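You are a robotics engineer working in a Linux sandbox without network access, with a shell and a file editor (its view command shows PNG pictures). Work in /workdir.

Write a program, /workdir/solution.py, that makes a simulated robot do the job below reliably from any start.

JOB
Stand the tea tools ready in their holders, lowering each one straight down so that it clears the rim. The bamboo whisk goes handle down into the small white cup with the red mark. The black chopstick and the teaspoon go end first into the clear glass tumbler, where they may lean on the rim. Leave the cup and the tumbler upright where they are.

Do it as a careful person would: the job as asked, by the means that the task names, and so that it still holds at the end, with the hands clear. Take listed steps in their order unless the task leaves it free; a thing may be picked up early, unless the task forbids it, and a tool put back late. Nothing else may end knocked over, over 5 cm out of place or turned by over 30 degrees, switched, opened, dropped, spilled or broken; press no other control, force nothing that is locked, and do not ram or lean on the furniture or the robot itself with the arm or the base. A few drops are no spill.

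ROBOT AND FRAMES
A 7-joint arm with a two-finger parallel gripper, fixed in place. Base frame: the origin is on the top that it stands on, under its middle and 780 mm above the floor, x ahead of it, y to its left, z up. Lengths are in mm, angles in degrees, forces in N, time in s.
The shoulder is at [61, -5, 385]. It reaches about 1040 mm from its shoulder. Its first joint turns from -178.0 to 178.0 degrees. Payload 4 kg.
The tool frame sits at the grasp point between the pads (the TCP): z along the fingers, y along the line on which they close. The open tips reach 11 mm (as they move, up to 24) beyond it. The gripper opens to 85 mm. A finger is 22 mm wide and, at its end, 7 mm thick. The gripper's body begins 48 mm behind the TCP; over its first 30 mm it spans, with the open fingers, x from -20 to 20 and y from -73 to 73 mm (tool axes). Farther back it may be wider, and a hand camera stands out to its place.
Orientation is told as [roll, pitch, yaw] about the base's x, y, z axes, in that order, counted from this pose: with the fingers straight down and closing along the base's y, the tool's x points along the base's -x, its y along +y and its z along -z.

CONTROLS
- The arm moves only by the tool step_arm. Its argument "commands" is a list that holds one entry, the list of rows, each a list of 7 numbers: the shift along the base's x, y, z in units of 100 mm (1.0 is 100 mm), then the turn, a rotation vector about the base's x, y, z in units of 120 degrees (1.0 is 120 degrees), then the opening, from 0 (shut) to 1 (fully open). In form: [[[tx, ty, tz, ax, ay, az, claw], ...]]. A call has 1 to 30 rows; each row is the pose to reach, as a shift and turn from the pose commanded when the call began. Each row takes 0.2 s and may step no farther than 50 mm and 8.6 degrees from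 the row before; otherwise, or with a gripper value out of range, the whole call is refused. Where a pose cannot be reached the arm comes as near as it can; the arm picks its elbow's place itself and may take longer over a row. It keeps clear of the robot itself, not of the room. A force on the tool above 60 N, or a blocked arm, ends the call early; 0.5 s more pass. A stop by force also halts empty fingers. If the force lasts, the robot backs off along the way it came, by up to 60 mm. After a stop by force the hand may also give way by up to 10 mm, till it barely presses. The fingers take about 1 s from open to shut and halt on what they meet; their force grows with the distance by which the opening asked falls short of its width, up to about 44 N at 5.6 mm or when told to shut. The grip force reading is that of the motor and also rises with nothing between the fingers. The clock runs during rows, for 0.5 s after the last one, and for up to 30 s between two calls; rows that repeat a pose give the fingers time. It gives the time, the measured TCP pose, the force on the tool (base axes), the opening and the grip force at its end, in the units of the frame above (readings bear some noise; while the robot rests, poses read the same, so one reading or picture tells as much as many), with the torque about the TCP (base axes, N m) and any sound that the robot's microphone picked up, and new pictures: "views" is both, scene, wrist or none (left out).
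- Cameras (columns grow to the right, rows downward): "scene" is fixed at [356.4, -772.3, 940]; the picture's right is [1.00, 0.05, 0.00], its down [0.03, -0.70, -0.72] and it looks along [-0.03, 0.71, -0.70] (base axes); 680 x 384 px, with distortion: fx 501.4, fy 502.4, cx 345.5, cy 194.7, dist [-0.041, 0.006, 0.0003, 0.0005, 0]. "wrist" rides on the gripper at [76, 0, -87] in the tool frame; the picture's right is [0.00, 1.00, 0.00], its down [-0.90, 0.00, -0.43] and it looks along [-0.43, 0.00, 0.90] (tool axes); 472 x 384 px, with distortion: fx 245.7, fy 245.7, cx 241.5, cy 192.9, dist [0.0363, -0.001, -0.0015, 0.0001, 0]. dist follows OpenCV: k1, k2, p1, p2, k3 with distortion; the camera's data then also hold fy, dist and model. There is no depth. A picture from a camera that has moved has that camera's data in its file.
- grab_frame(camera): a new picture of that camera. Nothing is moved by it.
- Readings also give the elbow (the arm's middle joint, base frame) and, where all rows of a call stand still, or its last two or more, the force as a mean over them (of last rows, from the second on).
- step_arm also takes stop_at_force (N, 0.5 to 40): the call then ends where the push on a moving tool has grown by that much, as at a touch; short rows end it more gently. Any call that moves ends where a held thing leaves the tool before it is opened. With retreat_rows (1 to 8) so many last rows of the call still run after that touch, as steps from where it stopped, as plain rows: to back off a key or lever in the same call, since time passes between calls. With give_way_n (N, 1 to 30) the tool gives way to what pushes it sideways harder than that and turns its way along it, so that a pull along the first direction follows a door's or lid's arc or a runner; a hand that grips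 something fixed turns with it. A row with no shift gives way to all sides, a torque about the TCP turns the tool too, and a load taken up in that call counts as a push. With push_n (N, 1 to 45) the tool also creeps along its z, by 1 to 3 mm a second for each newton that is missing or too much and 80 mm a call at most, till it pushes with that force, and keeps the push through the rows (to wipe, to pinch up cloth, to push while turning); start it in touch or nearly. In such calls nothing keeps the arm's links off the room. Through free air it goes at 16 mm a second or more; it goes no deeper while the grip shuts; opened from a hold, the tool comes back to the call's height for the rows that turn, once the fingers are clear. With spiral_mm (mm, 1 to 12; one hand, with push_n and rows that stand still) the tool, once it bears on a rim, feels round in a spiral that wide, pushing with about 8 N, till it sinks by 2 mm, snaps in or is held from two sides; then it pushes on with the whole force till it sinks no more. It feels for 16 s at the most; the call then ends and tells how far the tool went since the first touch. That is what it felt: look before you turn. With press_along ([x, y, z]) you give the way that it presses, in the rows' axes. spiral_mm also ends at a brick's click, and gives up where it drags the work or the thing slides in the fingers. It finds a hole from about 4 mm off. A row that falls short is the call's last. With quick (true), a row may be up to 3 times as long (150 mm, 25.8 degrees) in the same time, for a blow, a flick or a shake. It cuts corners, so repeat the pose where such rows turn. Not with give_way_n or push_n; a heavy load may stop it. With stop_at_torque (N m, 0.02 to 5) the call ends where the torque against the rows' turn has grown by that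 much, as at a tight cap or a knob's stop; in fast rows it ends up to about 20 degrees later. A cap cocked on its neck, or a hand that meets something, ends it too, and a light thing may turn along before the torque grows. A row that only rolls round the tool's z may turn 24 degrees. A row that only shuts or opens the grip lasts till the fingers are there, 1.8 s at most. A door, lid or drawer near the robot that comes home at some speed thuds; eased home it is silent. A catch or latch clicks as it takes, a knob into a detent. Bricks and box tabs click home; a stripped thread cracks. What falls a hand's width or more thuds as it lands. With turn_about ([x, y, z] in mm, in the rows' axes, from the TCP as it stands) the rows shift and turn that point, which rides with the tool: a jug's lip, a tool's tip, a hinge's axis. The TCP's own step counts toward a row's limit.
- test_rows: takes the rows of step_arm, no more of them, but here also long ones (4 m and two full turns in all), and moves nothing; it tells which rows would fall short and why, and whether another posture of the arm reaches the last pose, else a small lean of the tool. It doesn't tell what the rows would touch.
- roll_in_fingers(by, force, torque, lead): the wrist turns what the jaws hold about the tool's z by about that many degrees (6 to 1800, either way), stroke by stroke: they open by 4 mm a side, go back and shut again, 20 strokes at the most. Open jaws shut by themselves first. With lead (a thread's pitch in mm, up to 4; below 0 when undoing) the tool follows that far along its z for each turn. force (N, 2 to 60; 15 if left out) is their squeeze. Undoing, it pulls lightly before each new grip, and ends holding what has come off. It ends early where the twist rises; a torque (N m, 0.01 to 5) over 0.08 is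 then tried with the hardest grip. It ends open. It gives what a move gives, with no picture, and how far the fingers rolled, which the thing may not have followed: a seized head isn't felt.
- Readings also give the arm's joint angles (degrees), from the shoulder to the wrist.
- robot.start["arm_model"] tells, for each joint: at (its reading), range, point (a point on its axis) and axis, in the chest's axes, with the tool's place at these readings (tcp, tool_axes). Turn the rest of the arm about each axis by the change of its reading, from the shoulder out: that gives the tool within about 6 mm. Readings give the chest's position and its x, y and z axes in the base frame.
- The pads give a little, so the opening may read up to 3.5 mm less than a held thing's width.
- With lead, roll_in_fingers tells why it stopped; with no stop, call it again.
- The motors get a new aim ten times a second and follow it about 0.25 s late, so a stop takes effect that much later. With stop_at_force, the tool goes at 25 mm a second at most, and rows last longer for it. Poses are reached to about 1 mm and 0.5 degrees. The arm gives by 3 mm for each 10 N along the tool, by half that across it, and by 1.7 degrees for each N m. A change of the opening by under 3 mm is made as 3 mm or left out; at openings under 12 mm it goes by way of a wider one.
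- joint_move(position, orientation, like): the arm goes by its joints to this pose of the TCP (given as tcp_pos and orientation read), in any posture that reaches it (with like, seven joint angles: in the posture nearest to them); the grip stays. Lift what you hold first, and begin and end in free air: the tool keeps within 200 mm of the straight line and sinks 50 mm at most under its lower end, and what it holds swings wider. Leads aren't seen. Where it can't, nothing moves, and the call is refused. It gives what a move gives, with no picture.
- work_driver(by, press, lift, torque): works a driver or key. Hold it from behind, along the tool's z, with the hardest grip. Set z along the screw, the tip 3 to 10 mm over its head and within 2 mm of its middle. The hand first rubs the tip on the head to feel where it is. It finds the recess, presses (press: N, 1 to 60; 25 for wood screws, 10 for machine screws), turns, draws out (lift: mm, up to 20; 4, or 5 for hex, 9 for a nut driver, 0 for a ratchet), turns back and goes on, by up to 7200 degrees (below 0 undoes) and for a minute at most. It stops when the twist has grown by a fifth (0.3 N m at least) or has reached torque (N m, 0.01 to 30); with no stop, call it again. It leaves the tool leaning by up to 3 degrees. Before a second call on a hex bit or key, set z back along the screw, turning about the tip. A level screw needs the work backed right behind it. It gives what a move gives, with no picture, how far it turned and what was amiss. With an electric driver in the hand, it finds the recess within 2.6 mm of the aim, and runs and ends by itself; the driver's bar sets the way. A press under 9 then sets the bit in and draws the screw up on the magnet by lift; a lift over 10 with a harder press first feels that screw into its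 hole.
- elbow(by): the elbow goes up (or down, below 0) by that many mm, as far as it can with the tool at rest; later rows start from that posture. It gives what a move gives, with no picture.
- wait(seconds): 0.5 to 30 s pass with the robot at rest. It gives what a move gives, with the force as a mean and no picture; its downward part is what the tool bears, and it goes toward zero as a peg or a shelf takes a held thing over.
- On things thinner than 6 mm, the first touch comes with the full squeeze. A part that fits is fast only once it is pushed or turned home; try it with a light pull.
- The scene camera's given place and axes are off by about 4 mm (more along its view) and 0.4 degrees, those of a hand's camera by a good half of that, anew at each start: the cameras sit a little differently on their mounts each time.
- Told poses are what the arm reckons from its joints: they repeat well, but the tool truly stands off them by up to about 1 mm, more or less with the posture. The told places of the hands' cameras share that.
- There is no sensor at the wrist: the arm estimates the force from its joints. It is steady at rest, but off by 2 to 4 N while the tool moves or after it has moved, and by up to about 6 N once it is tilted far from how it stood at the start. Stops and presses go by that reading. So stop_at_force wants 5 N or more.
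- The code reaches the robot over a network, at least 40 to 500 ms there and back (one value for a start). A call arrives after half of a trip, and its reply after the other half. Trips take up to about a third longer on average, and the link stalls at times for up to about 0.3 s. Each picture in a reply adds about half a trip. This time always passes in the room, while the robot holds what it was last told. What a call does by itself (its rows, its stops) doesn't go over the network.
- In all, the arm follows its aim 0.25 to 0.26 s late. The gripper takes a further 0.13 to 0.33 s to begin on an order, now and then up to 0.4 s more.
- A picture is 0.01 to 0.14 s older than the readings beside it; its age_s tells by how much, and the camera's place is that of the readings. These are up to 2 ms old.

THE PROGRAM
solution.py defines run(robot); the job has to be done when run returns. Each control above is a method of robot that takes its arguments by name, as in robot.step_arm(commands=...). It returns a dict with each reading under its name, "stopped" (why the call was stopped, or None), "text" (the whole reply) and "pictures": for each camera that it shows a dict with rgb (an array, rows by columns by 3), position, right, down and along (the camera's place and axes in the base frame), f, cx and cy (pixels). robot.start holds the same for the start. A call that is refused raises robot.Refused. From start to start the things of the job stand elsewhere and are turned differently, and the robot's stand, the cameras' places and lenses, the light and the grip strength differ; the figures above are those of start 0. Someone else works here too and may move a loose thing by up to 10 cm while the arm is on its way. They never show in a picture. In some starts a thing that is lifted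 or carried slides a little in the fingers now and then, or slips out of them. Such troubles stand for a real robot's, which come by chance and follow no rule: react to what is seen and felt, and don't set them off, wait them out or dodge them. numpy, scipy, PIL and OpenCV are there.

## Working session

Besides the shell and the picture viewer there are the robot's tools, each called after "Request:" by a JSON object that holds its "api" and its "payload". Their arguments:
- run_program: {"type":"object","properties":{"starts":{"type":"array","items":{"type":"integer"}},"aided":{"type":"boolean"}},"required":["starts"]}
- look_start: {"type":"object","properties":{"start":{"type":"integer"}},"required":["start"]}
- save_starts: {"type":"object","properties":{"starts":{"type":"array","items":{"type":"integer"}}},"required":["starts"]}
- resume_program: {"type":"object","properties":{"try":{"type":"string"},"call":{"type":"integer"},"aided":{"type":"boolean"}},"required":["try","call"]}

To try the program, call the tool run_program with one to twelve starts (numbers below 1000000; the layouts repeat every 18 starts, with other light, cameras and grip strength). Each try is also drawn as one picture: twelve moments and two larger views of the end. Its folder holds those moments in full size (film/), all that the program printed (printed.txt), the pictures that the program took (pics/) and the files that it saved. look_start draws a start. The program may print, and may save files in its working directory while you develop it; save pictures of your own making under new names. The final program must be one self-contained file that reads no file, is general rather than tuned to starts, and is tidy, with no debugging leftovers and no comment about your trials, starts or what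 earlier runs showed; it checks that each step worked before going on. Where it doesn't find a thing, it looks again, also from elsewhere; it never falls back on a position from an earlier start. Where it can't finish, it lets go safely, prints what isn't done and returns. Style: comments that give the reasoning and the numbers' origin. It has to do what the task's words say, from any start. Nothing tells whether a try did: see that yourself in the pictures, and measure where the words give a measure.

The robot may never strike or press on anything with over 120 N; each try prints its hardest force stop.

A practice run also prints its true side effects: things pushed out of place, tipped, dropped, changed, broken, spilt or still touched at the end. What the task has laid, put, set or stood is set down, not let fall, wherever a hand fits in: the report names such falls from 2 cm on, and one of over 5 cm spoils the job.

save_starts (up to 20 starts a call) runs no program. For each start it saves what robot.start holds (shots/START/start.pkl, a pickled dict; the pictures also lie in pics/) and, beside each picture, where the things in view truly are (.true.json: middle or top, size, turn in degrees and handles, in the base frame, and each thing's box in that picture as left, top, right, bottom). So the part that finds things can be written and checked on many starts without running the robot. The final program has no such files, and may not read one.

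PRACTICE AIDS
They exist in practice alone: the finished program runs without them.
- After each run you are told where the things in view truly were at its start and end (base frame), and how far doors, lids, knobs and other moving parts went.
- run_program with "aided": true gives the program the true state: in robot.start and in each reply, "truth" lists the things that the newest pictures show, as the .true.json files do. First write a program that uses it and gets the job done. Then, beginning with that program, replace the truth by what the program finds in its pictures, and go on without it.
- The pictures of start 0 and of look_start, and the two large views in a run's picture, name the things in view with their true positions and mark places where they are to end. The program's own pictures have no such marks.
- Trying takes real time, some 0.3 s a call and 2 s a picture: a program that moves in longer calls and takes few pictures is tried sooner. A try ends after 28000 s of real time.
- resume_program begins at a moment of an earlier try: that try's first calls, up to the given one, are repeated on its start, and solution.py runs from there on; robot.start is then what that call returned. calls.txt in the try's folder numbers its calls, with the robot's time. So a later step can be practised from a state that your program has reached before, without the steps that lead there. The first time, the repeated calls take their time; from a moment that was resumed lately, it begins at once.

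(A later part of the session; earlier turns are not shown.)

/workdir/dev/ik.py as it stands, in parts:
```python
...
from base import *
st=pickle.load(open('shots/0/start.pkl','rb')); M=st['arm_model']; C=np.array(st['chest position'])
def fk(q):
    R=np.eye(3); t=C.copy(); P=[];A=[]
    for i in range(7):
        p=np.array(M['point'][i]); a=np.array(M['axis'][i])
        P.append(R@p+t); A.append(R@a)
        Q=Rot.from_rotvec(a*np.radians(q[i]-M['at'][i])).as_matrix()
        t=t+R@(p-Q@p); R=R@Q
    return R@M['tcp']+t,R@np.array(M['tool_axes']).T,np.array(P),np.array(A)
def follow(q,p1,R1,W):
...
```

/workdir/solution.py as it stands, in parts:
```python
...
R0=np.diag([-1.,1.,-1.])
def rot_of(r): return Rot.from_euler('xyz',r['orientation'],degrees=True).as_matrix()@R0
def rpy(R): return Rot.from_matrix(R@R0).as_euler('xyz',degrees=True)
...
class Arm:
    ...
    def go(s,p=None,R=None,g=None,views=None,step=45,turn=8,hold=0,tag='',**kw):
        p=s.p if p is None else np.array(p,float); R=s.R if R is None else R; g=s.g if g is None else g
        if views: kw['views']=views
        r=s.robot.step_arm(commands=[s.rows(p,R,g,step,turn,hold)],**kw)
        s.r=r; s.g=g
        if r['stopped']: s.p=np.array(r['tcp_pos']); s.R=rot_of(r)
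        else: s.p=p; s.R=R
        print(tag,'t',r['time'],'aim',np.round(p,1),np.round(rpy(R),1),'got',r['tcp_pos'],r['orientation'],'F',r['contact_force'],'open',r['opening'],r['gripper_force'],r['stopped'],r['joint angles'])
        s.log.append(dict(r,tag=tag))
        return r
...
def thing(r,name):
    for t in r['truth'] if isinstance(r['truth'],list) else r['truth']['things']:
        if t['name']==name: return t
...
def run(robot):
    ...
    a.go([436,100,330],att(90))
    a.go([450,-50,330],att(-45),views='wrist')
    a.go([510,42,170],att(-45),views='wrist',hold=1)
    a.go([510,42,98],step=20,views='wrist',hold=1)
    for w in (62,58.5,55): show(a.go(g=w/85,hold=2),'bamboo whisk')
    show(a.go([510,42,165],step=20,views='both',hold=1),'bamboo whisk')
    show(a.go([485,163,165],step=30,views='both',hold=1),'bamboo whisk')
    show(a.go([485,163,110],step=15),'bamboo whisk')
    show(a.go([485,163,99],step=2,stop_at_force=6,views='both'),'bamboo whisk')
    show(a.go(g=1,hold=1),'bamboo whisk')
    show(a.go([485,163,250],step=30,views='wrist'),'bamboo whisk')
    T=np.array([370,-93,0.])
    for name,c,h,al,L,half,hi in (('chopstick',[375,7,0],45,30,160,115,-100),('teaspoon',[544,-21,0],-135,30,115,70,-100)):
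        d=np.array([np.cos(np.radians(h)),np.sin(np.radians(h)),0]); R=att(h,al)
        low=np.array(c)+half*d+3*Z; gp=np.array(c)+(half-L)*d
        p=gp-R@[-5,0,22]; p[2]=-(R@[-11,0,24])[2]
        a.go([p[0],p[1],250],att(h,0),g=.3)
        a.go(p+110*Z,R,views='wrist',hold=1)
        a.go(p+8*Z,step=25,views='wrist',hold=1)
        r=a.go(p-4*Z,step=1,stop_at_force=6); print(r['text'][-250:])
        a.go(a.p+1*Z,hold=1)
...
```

```bash
mkdir -p /workdir/src && cd /workdir/src && cat > a_head.py <<'E'
"""Stand the whisk in the small cup, then the chopstick and the teaspoon in the tumbler.

The hand camera sweeps the counter, and shapes of known size are matched to its pictures.
Each tool is then handled in a loop of look, plan, move and look again, so a tool that was
shifted, upturned or lost from the fingers is simply found and taken anew.

Lengths are in mm and angles in degrees, in the base frame; the counter is the plane z = 0.
A hand pose is (x, y, z, heading, tilt): the heading is the way that the camera's side of the
hand faces, and the tilt swings the fingers from straight down toward it. So the fingers always
close along a level line. Headings are not wrapped, as they also tell how the wrist is wound.
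"""
import itertools
from dataclasses import dataclass, replace
from functools import cached_property

import cv2
import numpy as np
from scipy import ndimage, optimize
from scipy.spatial.transform import Rotation

UP = np.array([0.0, 0.0, 1.0])


E
cat > b_things.py <<'E'
# ---------------------------------------------------------------- the things

# Outlines as (distance from the foot, radius), measured on the things. The foot of a tool is
# the end that should go down: the whisk's handle, the chopstick's tip, the spoon's bowl.
OUTLINES = {
    "whisk": ((0, 10.5), (52, 11), (75, 23), (95, 29), (108, 26)),
    "chopstick": ((0, 1.8), (115, 2.8), (230, 3.5)),
    "teaspoon": ((0, 2), (6, 9), (15, 13.5), (25, 14.5), (36, 12), (47, 3), (70, 3), (132, 4.7), (140, 3)),
    "cup": ((0, 24), (45, 26)),
    "tumbler": ((0, 35), (92, 40)),
    "cup stack": ((0, 32), (105, 49), (198, 49)),
    "mixing bowl": ((0, 70), (50, 112), (98, 135)),
    "tea bowl": ((0, 40), (25, 60), (59, 62)),
    "dish": ((0, 25), (25, 42)),
}
FLOORS = {"cup": 5.0, "tumbler": 12.0}  # height of a holder's inner floor


def level(heading):
    """The level unit vector at this heading."""
    return np.array([np.cos(np.radians(heading)), np.sin(np.radians(heading)), 0.0])


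def bearing(vector):
    return np.degrees(np.arctan2(vector[1], vector[0]))


def wrap(angle):
    return (angle + 180) % 360 - 180


def unit(vector):
    return vector / np.linalg.norm(vector, axis=-1, keepdims=True)


@dataclass(frozen=True, eq=False)
class Thing:
    """A thing's place: its foot and the unit vector from there to its other end."""

    name: str
    foot: np.ndarray
    axis: np.ndarray
    flipped: bool = False  # the other end counts as the foot

    @property
    def length(self):
        return OUTLINES[self.name][-1][0]

    @property
    def outline(self):
        outline = np.array(OUTLINES[self.name], float)
        return [self.length, 0] + outline[::-1] * [-1, 1] if self.flipped else outline

    @property
    def middle(self):
        return self.at(self.length / 2)

    def at(self, distance):
        return self.foot + np.multiply.outer(distance, self.axis)

    def radius(self, distance):
        return np.interp(distance, *self.outline.T)

    def other_way(self):
        return Thing(self.name, self.at(self.length), -self.axis, not self.flipped)

    def ring(self, distance, radius, count):
        side = unit(np.cross(self.axis, UP if abs(self.axis[2]) < 0.9 else level(0)))
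        angles = np.linspace(0, 2 * np.pi, count, endpoint=False)[:, None]
        return self.at(distance) + radius * (np.cos(angles) * side + np.sin(angles) * np.cross(self.axis, side))

    @cached_property
    def surface(self):
        """Points on its skin, so dense that a finger (22 by 7) cannot pass between them."""
        along = np.linspace(0, self.length, int(self.length / 10) + 2)
        return np.vstack([self.ring(s, r, int(r) + 3) for s, r in zip(along, self.radius(along))])


E
cat > c_arm.py <<'E'
# ---------------------------------------------------------------- the arm

OPEN = 85.0
TRAVEL_Z = 250.0  # keeps the finger tips about 30 over the tallest thing, the cup stack


class Setback(Exception):
    """A step did not work out; the caller looks again and makes a new attempt."""


def axes(heading, tilt):
    """The tool's x, y and z axes, as columns."""
    ahead, sin, cos = level(heading), np.sin(np.radians(tilt)), np.cos(np.radians(tilt))
    return np.array([cos * ahead + sin * UP, level(heading - 90), sin * ahead - cos * UP]).T


def raised(pose, by):
    return pose + [0, 0, by, 0, 0]


def overhead(pose):
    """The pose at travelling height over this one, with the fingers down."""
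    return np.array([pose[0], pose[1], max(pose[2], TRAVEL_Z), pose[3], 0.0])


def subdivide(poses, shift, turn):
    """The way through the poses, without the first, in steps of at most this shift and turn."""
    steps = []
    for a, b in zip(poses, poses[1:]):
        count = max(np.linalg.norm(b[:3] - a[:3]) / shift, np.linalg.norm(b[3:] - a[3:]) / turn, 1)
        steps.extend(np.linspace(a, b, int(np.ceil(count)) + 1)[1:])
    return steps


def turn_between(old, new):
    return Rotation.from_matrix(new @ old.T).as_rotvec(degrees=True)


class Kinematics:
    """Foretells the joint angles along a way: the arm moves its joints as little as it can."""

    def __init__(self, start):
        self.model = {key: np.array(value, float) for key, value in start["arm_model"].items()}
        self.chest = np.array(start["chest position"]), np.array(start["chest axes"]).T
        self.shoulder = self.forward(self.model["at"])[2][1]

    def forward(self, joints):
        """The TCP, the tool's axes, and each joint's point and axis."""
        model, (shift, turn) = self.model, self.chest
        changes = Rotation.from_rotvec(model["axis"] * (joints - model["at"])[:, None], degrees=True)
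        points, spins = [], []
        for point, axis, change in zip(model["point"], model["axis"], changes.as_matrix()):
            points.append(turn @ point + shift)
            spins.append(turn @ axis)
            shift, turn = shift + turn @ (point - change @ point), turn @ change
        return turn @ model["tcp"] + shift, turn @ model["tool_axes"].T, np.array(points), np.array(spins)

    def follow(self, joints, poses):
        """The joints at the end of the way, and the least room to a joint's end along it."""
        joints, room = np.array(joints, float), np.inf
        low, high = self.model["range"].T
        for pose in subdivide(poses, 50, 12):
            aim = axes(*pose[3:])
            for _ in range(2):
                tcp, tool, points, spins = self.forward(joints)
                jacobian = np.vstack([np.cross(spins, tcp - points).T / 1000, spins.T])
                error = np.r_[(pose[:3] - tcp) / 1000, np.radians(turn_between(tool, aim))]
                step = np.degrees(jacobian.T @ np.linalg.solve(jacobian @ jacobian.T + 1e-6 * np.eye(6), error))
                joints += step
            # A straight elbow is where the reach ends, so it counts as an end 10 degrees early.
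            room = min(room, *(joints - low), *(high - joints), joints[3] - 12)
            if room < 0 or abs(step).max() > 8 or points[3, 2] < TRAVEL_Z + 100:
                return joints, -1.0
        return joints, room


class Arm:
    """Moves the hand through poses, and keeps track of the pose last commanded."""

    def __init__(self, robot):
        self.robot = robot
        self.kinematics = Kinematics(robot.start)
        self.reading = robot.start
        self.width = min(self.reading["opening"], OPEN)
        # With the last joint at zero, the camera's side of the hand faces away from the shoulder.
        self.adopt_reading(self.outward(self.reading["tcp_pos"]) + self.joints[6])

    @property
    def joints(self):
        return np.array(self.reading["joint angles"])

    @property
    def measured(self):
        """The TCP and the tool's axes as last read."""
        turn = Rotation.from_euler("xyz", self.reading["orientation"], degrees=True)
        return np.array(self.reading["tcp_pos"]), turn.as_matrix() @ axes(180, 0)

    def outward(self, point):
        return bearing(np.subtract(point[:3], self.kinematics.shoulder))

    def windings(self, heading, point):
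        """The ways to wind the wrist to this heading here; the elbow adds a little to its range."""
        nearest = self.outward(point) + wrap(heading - self.outward(point))
        return [h for h in (nearest, nearest - 360, nearest + 360) if abs(h - self.outward(point)) < 195]

    def adopt_reading(self, heading):
        """After a stop, rows count from where the arm stands."""
        tcp, self.tool = self.measured
        heading += wrap(bearing(self.tool[:, 1]) + 90 - heading)
        self.pose = np.r_[tcp, heading, np.degrees(np.arctan2(self.tool[2, 0], -self.tool[2, 2]))]

    def row(self, pose):
        turn = turn_between(self.tool, axes(*pose[3:]))
        return np.r_[(pose[:3] - self.pose[:3]) / 100, turn / 120, self.width / OPEN].tolist()

    def move(self, *poses, speed=200.0, feel=None):
        """Go through the poses at this speed (mm/s). With feel (N), tell whether a touch ended it."""
        steps = subdivide([self.pose, *poses], speed * 0.2, min(8.0, speed / 15))
        options = {"stop_at_force": feel} if feel else {}
        while steps:
            # 20 rows of 8 degrees stay under the half turn at which a rotation vector wraps.
            part, steps = steps[:20], steps[20:]
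            rows = [[self.row(pose) for pose in part]]
            if not feel and "would fall short" in self.robot.test_rows(commands=rows):
                raise Setback("the way is out of reach")
            self.reading = self.robot.step_arm(commands=rows, **options)
            tcp, tool = self.measured
            aim = axes(*part[-1][3:])
            astray = np.linalg.norm(tcp - part[-1][:3]) > 5 or np.linalg.norm(turn_between(tool, aim)) > 3
            if self.reading["stopped"] or astray or "out of reach" in self.reading["text"]:
                self.adopt_reading(part[len(part) // 2][3])
                if feel and "force" in str(self.reading["stopped"]):
                    return True
                raise Setback(f"the move ended early ({self.reading['stopped'] or 'out of reach'})")
            self.pose, self.tool = part[-1], aim
        return False

    def grip(self, width):
        """Ask for this opening, and return the one that is reached."""
        if width != self.width:
            self.width = width
            self.reading = self.robot.step_arm(commands=[[[0.0] * 6 + [width / OPEN]] * 3])
        return self.reading["opening"]

    def travel(self, pose):
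        """Go up, across at travelling height, and take on the pose's tilt there."""
        height = max(pose[2], TRAVEL_Z)
        self.move(raised(self.pose, max(0, TRAVEL_Z - self.pose[2])), np.r_[pose[:2], height, pose[3:]])

    def raise_elbow(self):
        """The elbow drifts sideways as the hand turns; on top it leaves the joints most room."""
        if abs(self.joints[2]) > 15:
            self.reading = self.robot.elbow(by=300)


E
cat > d_plan.py <<'E'
# ---------------------------------------------------------------- planning

LEAST_GAP, GOOD_GAP = 5.0, 22.0  # things are placed to about 3, so a gap under 5 may be none
LEAST_ROOM, GOOD_ROOM = 2.0, 15.0  # degrees left to a joint's end
WRIST = 310.0  # from the TCP back to the wrist's middle, by the arm model


def finger_reach(width):
    """How far the tips stand beyond the TCP: they swing on links of 57, from 11 (open) to 24."""
    return min(24.0, np.sqrt(57.2 ** 2 - (width / 2 - 5) ** 2) - 32)


def hand_boxes(width):
    """The hand as boxes (x from, to, |y| from, to, z from, to), measured in side views of it."""
    pad, tip = width / 2, finger_reach(width)
    return np.array([
        (-11, 11, pad, pad + 8, tip - 38, tip),  # finger ends
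        (-15, 15, pad, pad + 17, tip - 50, tip - 32),
        (-20, 20, pad, pad + 32, tip - 65, tip - 44),  # finger links
        (-20, 20, 0, 48 + 0.6 * pad, -95, tip - 62),
        (-20, 20, 0, 63 + 0.24 * pad, -95, tip - 78),  # knuckles
        (-38, 38, 0, 38, -150, -78),  # body
        (-57, -30, 0, 18, -132, -88),  # plug
        (38, 102, 0, 22, -128, -80),  # hand camera
        (30, 80, 0, 46, -185, -138),  # the arm's own camera housing
        (-47, 47, 0, 47, -WRIST - 50, -150),  # wrist
    ])


def gap_to_boxes(points, origin, frame, boxes):
    """The least distance from the points to boxes that are set out in this frame."""
    local = (points - origin) @ frame
    local[:, 1] = abs(local[:, 1])
    low, high = boxes[:, 0::2], boxes[:, 1::2]
    local = local[((local > low.min(0) - GOOD_GAP) & (local < high.max(0) + GOOD_GAP)).all(1), None]
    outside = np.maximum(np.maximum(low - local, local - high), 0)
    return np.sqrt((outside ** 2).sum(2).min(initial=GOOD_GAP ** 2))


def hand_gap(points, poses, width):
    """The hand's least gap to the points, and that of its body to the counter."""
    boxes, gap = hand_boxes(width), GOOD_GAP
    for pose in poses:
        frame = axes(*pose[3:])
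        lowest = pose[2] + np.minimum(boxes[2:, 0::2] * frame[2], boxes[2:, 1::2] * frame[2]).sum(1).min()
        gap = min(gap, lowest, gap_to_boxes(points, pose[:3], frame, boxes))
    return gap


def penalty(value, least, good):
    """Nothing from good on, 10 at least, and ruled out below that."""
    return np.inf if value < least else 10 * (max(good - value, 0) / (good - least)) ** 2


@dataclass(frozen=True, eq=False)
class Grasp:
    """How a tool sits in the hand.

    A held tool's pose is (x, y, z of its foot, heading, tilt), with the way from its top to its
    foot in the place of the hand's fingers: tilt 0 is upright, 90 is lying with the foot ahead.
    """

    thing: Thing
    along: float  # from the foot to where the hand's axis crosses the tool's
    depth: float  # how far beyond the TCP that crossing is
    bend: float  # the hand's tilt less the tool's
    spread: float  # the opening for coming and going
    cost: float = 0.0

    def hand(self, pose):
        heading, tilt = pose[3:]
        tcp = pose[:3] - self.along * axes(heading, tilt)[:, 2] - self.depth * axes(heading, tilt + self.bend)[:, 2]
        return np.r_[tcp, heading, tilt + self.bend]

    def resting(self, heading):
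        """The tool's pose where it rests, seen by a hand of about this heading."""
        axis = self.thing.axis
        if abs(axis[2]) < 0.9:
            heading += wrap(2 * (bearing(axis) - heading)) / 2
        return np.r_[self.thing.foot, heading, np.degrees(np.arctan2(-axis @ level(heading), axis[2]))]

    def placed(self, pose):
        return replace(self.thing, foot=pose[:3], axis=-axes(*pose[3:])[:, 2])

    @cached_property
    def boxes(self):
        outline = self.thing.outline
        radii = np.maximum(outline[:-1, 1], outline[1:, 1])
        thick = np.minimum(radii, 6) if self.thing.name == "teaspoon" else radii  # a spoon is flat
        return np.c_[-thick, thick, 0 * radii, radii, -outline[1:, 0], -outline[:-1, 0]]

    def gap(self, points, poses):
        """The tool's least gap to the points."""
        return min(gap_to_boxes(points, pose[:3], axes(*pose[3:]), self.boxes) for pose in poses)


def stick_grasps(thing):
    """Grasps for the chopstick or the spoon, each with its heading.

    The hand has to swing by a right angle, so it takes the tool leaning 30 degrees one way and
    ends 60 the other way. It takes it well up from the foot, to stay over the tumbler's rim, and
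    with the lowest corner of the pads on the counter. Either end may go first.
    """
    best, least = (160, 100) if thing.name == "chopstick" else (108, 72)
    for tool, extra in ((thing, 0), (thing.other_way(), 1 if thing.name == "chopstick" else 6)):
        slope = np.degrees(np.arcsin(tool.axis[2]))
        for along, tilt in itertools.product(np.arange(least, tool.length - 18, 12), (0, 10, 20, 30, 40)):
            if tool.radius(along + 11) > 6 or tool.radius(along - 11) > 6:
                continue  # the spoon's bowl gives no hold
            lean = np.radians(tilt)
            depth = finger_reach(0) - (RESTING[thing.name] - 11 * np.sin(lean)) / np.cos(lean)
            cost = extra + ((along - best) / 25) ** 2 + ((tilt - 30) / 18) ** 2
            yield Grasp(tool, along, depth, tilt - 90, 26.0, cost + slope / 30), bearing(-tool.axis)


def whisk_grasps(whisk):
    """Grasps for the whisk, each with its heading.

    The handle has to go into the cup, so the whisk is held by its crown, where that is widest.
    A whisk that stands on its crown is taken by the handle, to be laid down first.
    """
    crown = whisk.outline[whisk.outline[:, 1].argmax(), 0]
    if whisk.axis[2] > 0.9:
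        for heading, tilt in itertools.product(range(0, 360, 20), (-20, -10, 0, 10, 20, 30, 40)):
            yield Grasp(whisk, crown, 3.0, tilt, 80.0, (tilt / 25) ** 2), heading
    elif whisk.axis[2] < -0.9:
        for heading, tilt in itertools.product(range(0, 360, 15), (-45, -55, -65, -75)):
            yield Grasp(whisk.other_way(), 80.0, 16.0, tilt, 50.0, ((tilt + 60) / 15) ** 2), heading
    else:
        lying = np.degrees(np.arccos(whisk.axis[2]))
        for way, tilt in itertools.product((1, -1), (0, 10, 20, 30, 40, 50)):
            heading = bearing(-way * whisk.axis)
            yield Grasp(whisk, crown, 6.0, way * (tilt - lying), 80.0, ((tilt - 45) / 20) ** 2), heading


RESTING = {"chopstick": 3.0, "teaspoon": 7.0}  # height of the axis of a tool that lies


@dataclass(frozen=True, eq=False)
class Place:
    """Where a tool is put: it sinks from above to down, leans to final, and is let go."""

    above: np.ndarray
    down: np.ndarray
    final: np.ndarray
    cost: float = 0.0


def leaving(pose):
    """The hand's way out: back along its fingers till they are clear, then up."""
    back = np.r_[pose[:3] - 60 * axes(*pose[3:])[:, 2], pose[3:]]
    return [back, raised(back, max(TRAVEL_Z + 30 - back[2], 0))]


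class Planner:
    """Chooses a grasp, a way and a place that the arm reaches and that keep off all else."""

    def __init__(self, arm, scene, tool, holder):
        self.arm, self.scene, self.tool, self.holder = arm, scene, tool, holder
        others = [thing for thing in scene.things() if thing.name not in (tool.name, holder.name)]
        self.others = np.vstack([np.empty((0, 3))] + [thing.surface for thing in others])
        self.points = np.vstack([self.others, holder.surface])

    def hand_cost(self, poses, width):
        # The room beyond the work is not mapped, so the wrist should not swing out into it.
        wrist = poses[0][:3] - WRIST * axes(*poses[0][3:])[:, 2]
        spare = max(np.hypot(*poses[0][:2]), 620) + 60 - np.hypot(*wrist[:2])
        return penalty(hand_gap(self.points, poses, width), LEAST_GAP, GOOD_GAP) + penalty(spare, 0, 60)

    def picks(self):
        """(cost, grasp, the tool's pose) for each grasp that the hand can come down to."""
        grasps = whisk_grasps if self.tool.name == "whisk" else stick_grasps
        for grasp, heading in grasps(self.tool):
            hand = grasp.hand(grasp.resting(heading))
            cost = grasp.cost + self.hand_cost([raised(hand, by) for by in range(0, 200, 25)], grasp.spread)
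            for wound in self.arm.windings(heading, hand):
                yield cost + ((wound - self.arm.outward(hand)) / 150) ** 2, grasp, grasp.resting(wound)

    def in_cup(self, grasp):
        for heading in range(0, 360, 15):
            down = np.r_[self.holder.at(FLOORS["cup"]), heading, 0]
            yield Place(raised(down, self.holder.length + 15), down, down)

    def in_tumbler(self, grasp):
        """Sink upright where there is room, then lean toward the rim so that nothing topples."""
        floor, rim = self.holder.at(FLOORS["tumbler"]), self.holder.length
        inner = self.holder.radius(rim) - 7  # less the wall and half of a stem
        for heading, ahead, aside in itertools.product(range(0, 360, 20), (0, -12, 12), (0, -8, 8)):
            down = np.r_[floor + ahead * level(heading) + aside * level(heading + 90), heading, 0]
            sinking = [raised(down, by) for by in (0, 25, 50, 75)]
            cost = (penalty(grasp.gap(self.holder.surface, sinking), 5, 20) / 2
                    + penalty(grasp.gap(self.others, sinking), 0, 12))
            for way in (1, -1):
                lean = way * np.degrees(np.arctan2(np.sqrt(inner ** 2 - aside ** 2) + way * ahead, rim - floor[2]))
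                for share in (1, 0.6, 0.3, 0):
                    final = down + [0, 0, 0, 0, share * lean]
                    if share == 0 or (grasp.gap(self.others, [final]) > 2
                                      and hand_gap(self.points, [grasp.hand(final)], grasp.spread) > 8):
                        yield Place(raised(down, rim + 10), down, final, cost + 3 * (1 - share) + (way < 0))
                        break

    def on_counter(self, grasp):
        """Free spots for a whisk that has to be gripped anew: lying if it is held by the handle."""
        for spot, heading in itertools.product(self.scene.free_spots(self.points, self.tool.middle), range(0, 360, 30)):
            if grasp.thing.flipped:
                whisk = lying_whisk(spot, heading).other_way()
                down = replace(grasp, thing=whisk).resting(heading)
            else:
                down = np.r_[spot, heading, 0]
            yield Place(raised(down, 40), down, down, 8 + np.linalg.norm(spot - self.tool.middle) / 100)

    def places(self, grasp, start):
        """(cost, place) for each place that leaves the hand room, best first."""
        if self.tool.name != "whisk":
            options = self.in_tumbler(grasp)
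        elif grasp.thing.flipped:
            options = self.on_counter(grasp)
        elif self.tool.axis[2] > 0.9:
            options = self.in_cup(grasp)
        else:
            options = itertools.chain(self.in_cup(grasp), self.on_counter(grasp))
        found = []
        for place in options:
            hands = [grasp.hand(pose) for pose in np.linspace(place.down, place.above, 4)]
            out = subdivide([grasp.hand(place.final), *leaving(grasp.hand(place.final))], 40, 10)
            cost = place.cost + self.hand_cost(hands + out, grasp.spread)
            for wound in self.arm.windings(place.down[3], hands[0]) if np.isfinite(cost) else ():
                turn = np.array([0, 0, 0, wound - place.down[3], 0])
                effort = abs(wound - start[3]) / 120 + ((wound - self.arm.outward(hands[0])) / 150) ** 2
                found.append((cost + effort, Place(place.above + turn, place.down + turn, place.final + turn)))
        return sorted(found, key=lambda option: option[0])

    def route(self, grasp, start, goal):
        """(cost, the tool's poses): low and over the counter, so that a slip does little harm."""
        options = []
        aside = level(bearing(goal - start) + 90)
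        for extra, swerve in itertools.product((0, 20, 55, 100, 160), (0, -60, 60, -120, 120, -180, 180)):
            first, last = np.r_[start[:2], goal[2] + extra, start[3:]], raised(goal, extra)
            middle = (first + last) / 2 + np.r_[swerve * aside, 0, 0]
            poses = subdivide([start, first, middle, last, goal], 20, 8)
            off = np.mean(~self.scene.on_counter(np.array([grasp.placed(pose).middle for pose in poses])))
            options.append((extra / 30 + abs(swerve) / 90 + 10 * off, poses))
        best = np.inf, None
        for cost, poses in sorted(options, key=lambda option: option[0]):
            if cost >= best[0]:
                break
            # The straight lift and the last sinking belong to the grasp and the place.
            across = [pose for pose in poses if abs(pose - start)[[0, 1, 3, 4]].max() > 1] or poses[-1:]
            gap = min(grasp.gap(self.points, across), hand_gap(self.points, map(grasp.hand, across), grasp.spread))
            cost += penalty(gap, LEAST_GAP, GOOD_GAP - 4)
            if cost < best[0]:
                best = cost, poses
        return best

    def delivery(self, grasp, start, joints, bound=np.inf):
        """(cost, route, place) for a tool that is held at start; no route if none beats the bound."""
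        best = bound, None, None
        follow = self.arm.kinematics.follow
        unreachable = set()
        for cost, place in self.places(grasp, start):
            if cost >= best[0]:
                break
            kind = (*np.round(place.down[:2] / 60), place.down[3], np.sign(place.final[4]))
            if kind in unreachable:
                continue
            ending = [grasp.hand(place.down), grasp.hand(place.final), *leaving(grasp.hand(place.final))]
            lifted = np.r_[start[:2], place.above[2], start[3:]]
            room = follow(joints, [grasp.hand(pose) for pose in (start, lifted, place.above)] + ending)[1]
            if cost + penalty(room, LEAST_ROOM, GOOD_ROOM) < best[0]:
                route_cost, route = self.route(grasp, start, place.above)
                if route:
                    room = follow(joints, [grasp.hand(pose) for pose in (start, *route[::2], route[-1])] + ending)[1]
                    cost += route_cost + penalty(room, LEAST_ROOM, GOOD_ROOM)
                    if cost < best[0]:
                        best = cost, route, place
            unreachable.add(kind)
        return best

    def pick(self):
        """The grasp, and the tool's pose in it, that is best with the whole move in mind."""
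        best, tried = (np.inf, None, None), []
        for cost, grasp, start in sorted(self.picks(), key=lambda option: option[0]):
            if cost >= best[0] - 2 or (best[1] and len(tried) >= 12):
                break
            # For a standing whisk the heading matters little to what follows, so two of each bend do.
            kind = grasp.bend, grasp.thing.flipped
            if tried.count(kind) >= 2:
                continue
            hand = grasp.hand(start)
            joints, room = self.arm.kinematics.follow(
                self.arm.joints, [self.arm.pose, np.r_[hand[:2], TRAVEL_Z, hand[3:]], hand])
            cost += penalty(room, LEAST_ROOM, GOOD_ROOM)
            if cost < best[0]:
                tried.append(kind)
                rest, route, _ = self.delivery(grasp, start, joints, best[0] - cost)
                if route:
                    best = cost + rest, grasp, start
        if not best[1]:
            raise Setback("there is no clear way to take it to its place")
        return best[1:]


def lying_whisk(middle, heading):
    """A whisk on its side, crown toward the heading: it rests on its handle's end and its crown."""
    slope = np.arcsin((29 - 10.5) / 97)
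    axis = np.cos(slope) * level(heading) + np.sin(slope) * UP
    return Thing("whisk", np.r_[(middle - 54 * axis)[:2], 10.5], axis)


E
cat > ../dev/stub.py <<'E'
import pickle, time
NAMES={'bamboo whisk':'whisk','teaspoon':'teaspoon','chopstick':'chopstick','small cup':'cup','sake cup':'cup','tumbler':'tumbler','plastic cup':'cup stack','steel mixing bowl':'mixing bowl','tea bowl':'tea bowl','small dish':'dish'}
def from_truth(t):
    n=NAMES.get(t['name'])
    if not n: return None
    c=np.array(t.get('centre',t.get('top')),float)
    if n in('chopstick','teaspoon'):
        ax=-level(t['yaw']); L=OUTLINES[n][-1][0]
        return Thing(n,np.r_[(c-ax*L/2)[:2],RESTING[n]],ax)
    if n=='whisk' and t['tilt']>150: return Thing(n,np.r_[c[:2],108],-UP)
    if n=='whisk' and t['tilt']>50: return None
    return Thing(n,np.r_[c[:2],0],UP)
class Logger:
    def __init__(s,robot): s.robot=robot; s.start=robot.start; s.Refused=robot.Refused; s.log=[dict(robot.start,call='start',tag='start')]; s.tag=''; s.state=robot.start
    def __getattr__(s,name):
        def f(**kw):
            r=getattr(s.robot,name)(**kw)
            if 'tcp_pos' in r: s.state=r
            e={k:v for k,v in s.state.items() if k not in('pictures','truth')}; e.update(r); e.update(call=name,tag=s.tag,kw=kw)
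            e['pictures']={c:{k:v for k,v in p.items() if k!='rgb'} for c,p in r.get('pictures',{}).items()}
            s.log.append(e)
            return r
        return f
    def save(s):
        s.log[0]['pictures']={c:{k:v for k,v in p.items() if k!='rgb'} for c,p in s.start['pictures'].items()}
        pickle.dump(s.log,open('log.pkl','wb'))
class Scene:
    def __init__(s): s.known={}
    def take(s,r):
        for t in r.get('truth',[]):
            th=from_truth(t)
            if th is None: continue
            if th.name in('chopstick','teaspoon','whisk') and t['foot_top_z'][0]>8: continue
            key=th.name if th.name not in('dish','tea bowl') else (th.name,round(th.foot[0]/20),round(th.foot[1]/20))
            s.known[key]=th
    def things(s): return list(s.known.values())
    def on_counter(s,p):
        b=s.known['mixing bowl'].foot; k=s.known['cup stack'].foot
        n=level(bearing(k-b)+44.5)
        return (p-k)@n<30
    def free_spots(s,points,near):
        g=np.array([(near[0]+x,near[1]+y,0) for x in range(-160,161,20) for y in range(-160,161,20)],float)
        g=g[s.on_counter(g+60*level(bearing(s.known['cup stack'].foot-s.known['mixing bowl'].foot)+44.5))]
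        d=np.linalg.norm(g[:,None,:2]-points[None,:,:2],axis=2).min(1)
        return g[np.argsort(-np.minimum(d,90)+np.linalg.norm(g-near,axis=1)/10)[:3]]
E
cat > ../dev/aided_run.py <<'E'
def run(robot):
    robot=Logger(robot)
    try: job(robot)
    finally: robot.save()
def job(robot):
    arm=Arm(robot); sc=Scene(); sc.take(robot.start)
    notes=open('notes.txt','w')
    def shot(tag,cams=('wrist',),name=None):
        robot.tag=tag
        for c in cams: r=robot.grab_frame(camera=c); sc.take(r)
        note(tag,name,r)
    def note(tag,name,r=None):
        a=arm.reading; r=r or a
        t=[{k:v for k,v in t.items() if k in('centre','yaw','tilt','foot_top_z','handles')} for t in r['truth'] if NAMES.get(t['name'])==name and name]
        print(len(robot.log)-1,tag,a['time'],np.round(arm.pose,1),a['tcp_pos'],'F',a['contact_force'],'w',a['opening'],a['gripper_force'],a['stopped'] or '',*[list(x.values()) for x in t],file=notes,flush=True)
    sign=np.sign(arm.joints[6])
    arm.move(raised(arm.pose,330-arm.pose[2]))
    for az in sign*np.arange(70,-71,-20)+sign*5:
        arm.move(np.r_[(arm.kinematics.shoulder+450*level(az))[:2],330,az+90*sign,0]); shot('survey')
        arm.raise_elbow()
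    shot('survey',('scene',))
    def look(p,tag,name):
        for off in (-50,50):
            h=arm.outward(p)+off
            arm.travel(np.r_[(p+10*level(h))[:2],TRAVEL_Z+20,h,0]); arm.raise_elbow(); shot(tag,name=name)
    lying=None
    for name,holder in (('whisk','cup'),('chopstick','tumbler'),('teaspoon','tumbler')):
      for attempt in range(4):
        try:
            look(sc.known[name].middle,'look '+name,name)
            tool=sc.known[name]
            t0=time.process_time()
            pl=Planner(arm,sc,tool,sc.known[holder]); g,start=pl.pick()
            print(name,'plan',g.thing.flipped,g.along,g.bend,np.round(start),round(time.process_time()-t0,1),file=notes)
            hand=g.hand(start)
            arm.travel(hand); arm.grip(g.spread); arm.move(raised(hand,100)); shot('hover '+name,name=name)
            if np.linalg.norm(sc.known[name].foot-tool.foot)>3: raise Setback('moved')
            arm.move(raised(hand,45),speed=100); shot('close '+name,name=name)
            if np.linalg.norm(sc.known[name].foot-tool.foot)>3: raise Setback('moved')
            if name=='whisk':
                arm.move(hand,speed=25,feel=8); note('down',name)
                arm.grip(2*g.thing.radius(g.along)-5)
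            else:
                arm.move(raised(hand,4),speed=25,feel=8)
                touched=arm.move(raised(hand,-3),speed=4,feel=5); note(f'touch {touched}',name)
                arm.move(raised(arm.pose,1),speed=10); note('up',name)
                arm.grip(0)
            shot('gripped '+name,name=name)
            arm.move(g.hand(raised(start,30)),speed=60); shot('lifted '+name,('wrist','scene'),name)
            _,route,place=pl.delivery(g,raised(start,30),arm.joints)
            print('place',np.round(place.final),file=notes)
            arm.move(*map(g.hand,route),speed=120); shot('above '+name,('wrist','scene'),name)
            arm.move(g.hand(raised(place.down,8)),speed=25,feel=6); note('low',name)
            arm.move(g.hand(raised(place.down,0.5)),speed=5,feel=5); note('down',name)
            if place.final[4]!=place.down[4]:
                arm.move(*map(g.hand,subdivide([raised(place.down,1),raised(place.final,2)],10,4)),speed=60); note('leaned',name)
            arm.grip(g.spread); note('open',name)
            arm.move(*leaving(arm.pose),speed=100); arm.grip(OPEN); note('left',name)
            sc.known[name]=g.placed(place.final)
            if g.thing.flipped: sc.known[name]=sc.known[name].other_way()
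            if name=='whisk' and np.linalg.norm(place.down[:2]-sc.known['cup'].foot[:2])>20: continue
            look(sc.known[holder].middle,'check '+name,name)
            break
        except Setback as e:
            print(name,e); note('setback '+str(e),name)
            arm.grip(max(arm.width,30)); arm.move(raised(arm.pose,max(0,TRAVEL_Z-arm.pose[2]))); arm.grip(OPEN)
E
cd /workdir && cat src/a_head.py src/b_things.py src/c_arm.py src/d_plan.py dev/stub.py dev/aided_run.py > solution.py
cat > dev/plantest.py <<'E'
import json,sys
exec(''.join(open(f).read() for f in('src/a_head.py','src/b_things.py','src/c_arm.py','src/d_plan.py','dev/stub.py')))
TUM={0:(370,-93),1:(370,-190),4:(260,-286),5:(355,-155),6:(357,-155),7:(392,-126),9:(405,-119),10:(393,-103),11:(369,-154),13:(470,109),16:(350,-151),2:(375,-150),3:(390,-130),8:(390,-150),12:(385,-45),14:(385,-150),15:(385,-130),17:(375,-100)}
def scene_of(s):
    sc=Scene()
    for c in('scene','wrist'): sc.take({'truth':json.load(open(f'shots/{s}/pics/000_{c}.true.json'))['things']})
    k=sc.known['cup stack'].foot; R=Rotation.from_euler('z',-45 if s==4 else 0,degrees=True)
    for key in [k_ for k_ in sc.known if isinstance(k_,tuple)]: del sc.known[key]
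    for i,(n,x,y) in enumerate((('mixing bowl',578,-266),('dish',633,-33),('dish',699,-96),('tea bowl',685,69),('tea bowl',781,-14))):
        sc.known[n if i==0 else (n,i)]=Thing(n,k+R.apply([x-574,y-175,0]),UP)
    sc.known['tumbler']=Thing('tumbler',np.r_[TUM[s],0.],UP)
    return sc
class Fake: pass
def goto(arm,pose):
    q,room=arm.kinematics.follow(arm.joints,[arm.pose,pose]); arm.reading=dict(arm.reading); arm.reading['joint angles']=q; arm.pose=pose; return room
def home(arm,p):
    az=arm.outward(p); q=np.array([az,25,0,100,0,55,0.]); tcp,tool,_,_=arm.kinematics.forward(q)
    arm.reading=dict(arm.reading); arm.reading['joint angles']=q; arm.pose=np.r_[tcp,az,0]
    return goto(arm,np.r_[p[:2],270,az,0])
if __name__=='__main__':
  for s in map(int,sys.argv[1:]):
    r=Fake(); r.start=pickle.load(open(f'shots/{s}/start.pkl','rb')); arm=Arm(r); sc=scene_of(s)
    for name,holder in (('whisk','cup'),('chopstick','tumbler'),('teaspoon','tumbler')):
        tool=sc.known[name]; room=home(arm,tool.middle); t0=time.time()
        pl=Planner(arm,sc,tool,sc.known[holder])
        try: g,st=pl.pick()
        except Setback as e: print(s,name,e,room,time.time()-t0); continue
        t1=time.time()-t0
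        hand=g.hand(st); r1=min(goto(arm,np.r_[hand[:2],250,hand[3:]]),goto(arm,hand))
        c,route,place=pl.delivery(g,st,arm.joints)
        r2=arm.kinematics.follow(arm.joints,[g.hand(p) for p in(st,*route,place.down,place.final)])[1]
        print(f"{s:2d} {name:9s} flip {int(g.thing.flipped)} along {g.along:.0f} tilt {hand[4]:.0f} h {st[3]:.0f} gap {hand_gap(pl.points,[hand],g.spread):.0f} room {r1:.0f} | cost {c:.1f} h {place.down[3]:.0f} off {np.round(place.down[:2]-pl.holder.foot[:2])} lean {place.final[4]:.0f} top {max(p[2] for p in route):.0f} gap {hand_gap(pl.points,[g.hand(place.down)],g.spread):.0f} room {r2:.0f} t {t1:.1f}")
        sc.known[name]=g.placed(place.final)
E
OMP_NUM_THREADS=1 python3 dev/plantest.py $(seq 0 17)
```

```text
 0 whisk     flip 0 along 95 tilt 0 h -0 gap 22 room 39 | cost 2.7 h -30 off [0. 0.] lean 0 top 65 gap 22 room 40 t 4.2
 0 chopstick flip 0 along 148 tilt 20 h -135 gap 22 room 20 | cost 0.8 h -100 off [ -2. -12.] lean 29 top 114 gap 22 room 13 t 1.5
 0 teaspoon  flip 0 along 108 tilt 10 h -135 gap 18 room 45 | cost 15.0 h -120 off [0. 0.] lean 0 top 114 gap 15 room 19 t 17.2Traceback (most recent call last):
  File "/workdir/dev/plantest.py", line 22, in <module>
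    r=Fake(); r.start=pickle.load(open(f'shots/{s}/start.pkl','rb')); arm=Arm(r); sc=scene_of(s)
                                                                                     ~~~~~~~~^^^
  File "/workdir/dev/plantest.py", line 7, in scene_of
    k=sc.known['cup stack'].foot; R=Rotation.from_euler('z',-45 if s==4 else 0,degrees=True)
      ~~~~~~~~^^^^^^^^^^^^^
KeyError: 'cup stack'
```

```bash
cd /workdir && sed -i "s/    k=sc.known\['cup stack'\].foot; R=/    sc.known.setdefault('cup stack',Thing('cup stack',np.array([574.,175,0]),UP)); k=sc.known['cup stack'].foot; R=/" dev/plantest.py && OMP_NUM_THREADS=1 python3 dev/plantest.py 1 2 3 4 5 10 12 13 15
```

```text
 1 whisk     flip 0 along 95 tilt 10 h 0 gap 22 room 28 | cost 2.7 h -30 off [0. 0.] lean 0 top 65 gap 22 room 25 t 4.5
 1 chopstick flip 0 along 136 tilt 20 h -135 gap 22 room 14 | cost 0.7 h -120 off [ -6. -10.] lean 29 top 114 gap 22 room 13 t 1.3
 1 teaspoon  flip 0 along 120 tilt 10 h -37 gap 12 room 13 | cost 17.0 h -160 off [11.  4.] lean 15 top 169 gap 20 room 10 t 16.7
 2 whisk     flip 0 along 95 tilt 20 h 20 gap 18 room 20 | cost 1.4 h 15 off [0. 0.] lean 0 top 85 gap 22 room 20 t 2.8
 2 chopstick flip 0 along 124 tilt 20 h -135 gap 18 room 14 | cost 1.2 h -120 off [ -6. -10.] lean 29 top 114 gap 22 room 11 t 1.5
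 2 teaspoon  flip 0 along 120 tilt 20 h 170 gap 21 room 20 | cost 18.2 h -140 off [0. 0.] lean 0 top 114 gap 22 room 18 t 12.6
 3 whisk     flip 0 along 95 tilt 10 h -0 gap 22 room 26 | cost 2.0 h -0 off [0. 0.] lean 0 top 85 gap 22 room 26 t 2.7
 3 chopstick flip 0 along 160 tilt 30 h -130 gap 22 room 18 | cost 3.6 h -120 off [ -6. -10.] lean 29 top 114 gap 22 room 18 t 13.3
3 teaspoon there is no clear way to take it to its place 41.00990437023903 0.07314848899841309
 4 whisk     flip 0 along 95 tilt 0 h -60 gap 22 room 33 | cost 3.0 h -60 off [0. 0.] lean 0 top 85 gap 22 room 27 t 14.4
 4 chopstick flip 0 along 160 tilt 20 h 78 gap 22 room 6 | cost 11.8 h 40 off [14.  2.] lean 29 top 114 gap 22 room 5 t 13.3
 4 teaspoon  flip 0 along 108 tilt 10 h -180 gap 17 room 49 | cost 14.8 h 60 off [-1. 14.] lean 9 top 114 gap 18 room 19 t 17.0
 5 whisk     flip 0 along 95 tilt -10 h -100 gap 22 room 31 | cost 3.0 h -90 off [0. 0.] lean 0 top 85 gap 22 room 30 t 6.5
 5 chopstick flip 0 along 172 tilt 30 h -135 gap 22 room 15 | cost 0.5 h -120 off [ -6. -10.] lean 29 top 114 gap 22 room 18 t 1.0
5 teaspoon there is no clear way to take it to its place 34.74292722163598 0.07094860076904297
10 whisk     flip 0 along 95 tilt 0 h -80 gap 22 room 38 | cost 6.4 h 0 off [0. 0.] lean 0 top 85 gap 13 room 38 t 1.5
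10 chopstick flip 0 along 160 tilt 30 h -131 gap 22 room 13 | cost 3.7 h -120 off [ -6. -10.] lean 29 top 114 gap 22 room 17 t 12.2
10 teaspoon  flip 1 along 84 tilt 30 h -136 gap 7 room 27 | cost 18.3 h -100 off [-6. 13.] lean 0 top 134 gap 7 room 31 t 12.4
12 whisk     flip 0 along 95 tilt 0 h 0 gap 22 room 41 | cost 2.9 h -0 off [0. 0.] lean 0 top 85 gap 18 room 38 t 1.3
12 chopstick flip 0 along 172 tilt 20 h -132 gap 21 room 13 | cost 5.0 h -120 off [ 7. -4.] lean 22 top 114 gap 22 room 14 t 12.9
12 teaspoon  flip 0 along 108 tilt 30 h -122 gap 22 room 34 | cost 7.0 h -120 off [ -6. -10.] lean -15 top 114 gap 22 room 19 t 6.8
13 whisk there is no clear way to take it to its place 34.10696220184884 1.231102466583252
13 chopstick flip 1 along 160 tilt 30 h 135 gap 22 room 27 | cost 0.6 h 120 off [0. 0.] lean 22 top 114 gap 22 room 29 t 4.1
13 teaspoon  flip 1 along 84 tilt 40 h -25 gap 11 room 32 | cost 17.3 h 120 off [-6. 10.] lean 18 top 134 gap 6 room 23 t 17.1
15 whisk     flip 0 along 95 tilt 0 h 0 gap 22 room 26 | cost 2.0 h 0 off [0. 0.] lean 0 top 85 gap 22 room 26 t 5.0
15 chopstick flip 0 along 160 tilt 30 h -135 gap 22 room 13 | cost 0.5 h -120 off [ -6. -10.] lean 29 top 114 gap 22 room 17 t 1.0
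15 teaspoon  flip 0 along 108 tilt 10 h -135 gap 18 room 46 | cost 15.9 h -140 off [0. 0.] lean 0 top 114 gap 16 room 20 t 12.5
```

Request:
{"api": "run_program", "payload": {"starts": [18], "aided": true}}

```text
start 18: the program ran to its end; ended at 324 s after 222 calls; force stops 0; side effects: none; picture: runs/005_start18/film.png
truly, at the start (base frame, mm): bamboo whisk middle [510.0, 42.0, 54.0], turned 111.0 degrees; sake cup top [485.0, 163.0, 5.0], turned 129.0 degrees; teaspoon middle [544.0, -21.0, 7.0], turned -135.0 degrees; tumbler top [370.0, -93.0, 12.0], turned -149.0 degrees; chopstick middle [375.0, 7.0, 4.0], turned -135.0 degrees; plastic cup middle [609.0, 210.0, 146.0], turned -135.0 degrees; plastic cup middle [609.0, 210.0, 141.0], turned -135.0 degrees; plastic cup middle [609.0, 210.0, 136.0], turned -135.0 degrees; plastic cup middle [609.0, 210.0, 131.0], turned -135.0 degrees; plastic cup middle [609.0, 210.0, 126.0], turned -135.0 degrees; plastic cup middle [609.0, 210.0, 121.0], turned -135.0 degrees; plastic cup middle [609.0, 210.0, 116.0], turned -135.0 degrees; plastic cup middle [609.0, 210.0, 111.0], turned -135.0 degrees; plastic cup middle [609.0, 210.0, 106.0], turned -135.0 degrees; plastic cup middle [609.0, 210.0, 101.0], turned -135.0 degrees; plastic cup middle [609.0, 210.0, 96.0], turned -135.0 degrees
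truly, at the end (base frame, mm): bamboo whisk middle [485.0, 65.0, 20.0], turned 162.0 degrees; sake cup top [485.0, 163.0, 5.0], turned 129.0 degrees; teaspoon middle [367.0, -92.0, 81.0], turned -167.0 degrees; tumbler top [370.0, -93.0, 12.0], turned -149.0 degrees; chopstick middle [377.0, -52.0, 103.0], turned -100.0 degrees; tumbler middle [370.0, -93.0, 46.0], turned -149.0 degrees; plastic glove middle [231.0, -205.0, 2.0], its own corners [[198.0, -88.0, 0.0], [88.0, -180.0, 0.0], [157.0, -305.0, 16.0], [351.0, -234.0, 10.0]], 100% lying open; plastic glove middle [230.0, -217.0, 0.0], its own corners [[176.0, -90.0, 0.0], [84.0, -204.0, 0.0], [162.0, -331.0, 1.0], [365.0, -288.0, 0.0]], 100% lying open; steel mixing bowl middle [613.0, -231.0, 49.0], turned -135.0 degrees; small cup middle [485.0, 163.0, 23.0], turned 129.0 degrees; small dish middle [669.0, 2.0, 12.0], turned -65.0 degrees; plastic cup middle [609.0, 210.0, 146.0], turned -135.0 degrees; plastic cup middle [609.0, 210.0, 141.0], turned -135.0 degrees; plastic cup middle [609.0, 210.0, 136.0], turned -135.0 degrees; plastic cup middle [609.0, 210.0, 131.0], turned -135.0 degrees; plastic cup middle [609.0, 210.0, 126.0], turned -135.0 degrees
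truly, parts that move: kettle lid turns from 0 (shut) to 82 (open) degrees: -0 at the start, -0 to -0 on the way, -0 at the end; kettle switch turns from 0 (shut) to 14 (open) degrees: 0 at the start, 0 to 0 on the way, 0 at the end; kitchen scale tare button slides from 0 (shut) to 2 (open) mm: -0 at the start, -0 to -0 on the way, -0 at the end
teaspoon the move ended early (stopped in row 3: the held thing left the tool; the commanded pose is now the measured one)
teaspoon the move ended early (stopped in row 3: the held thing left the tool; the commanded pose is now the measured one)
```

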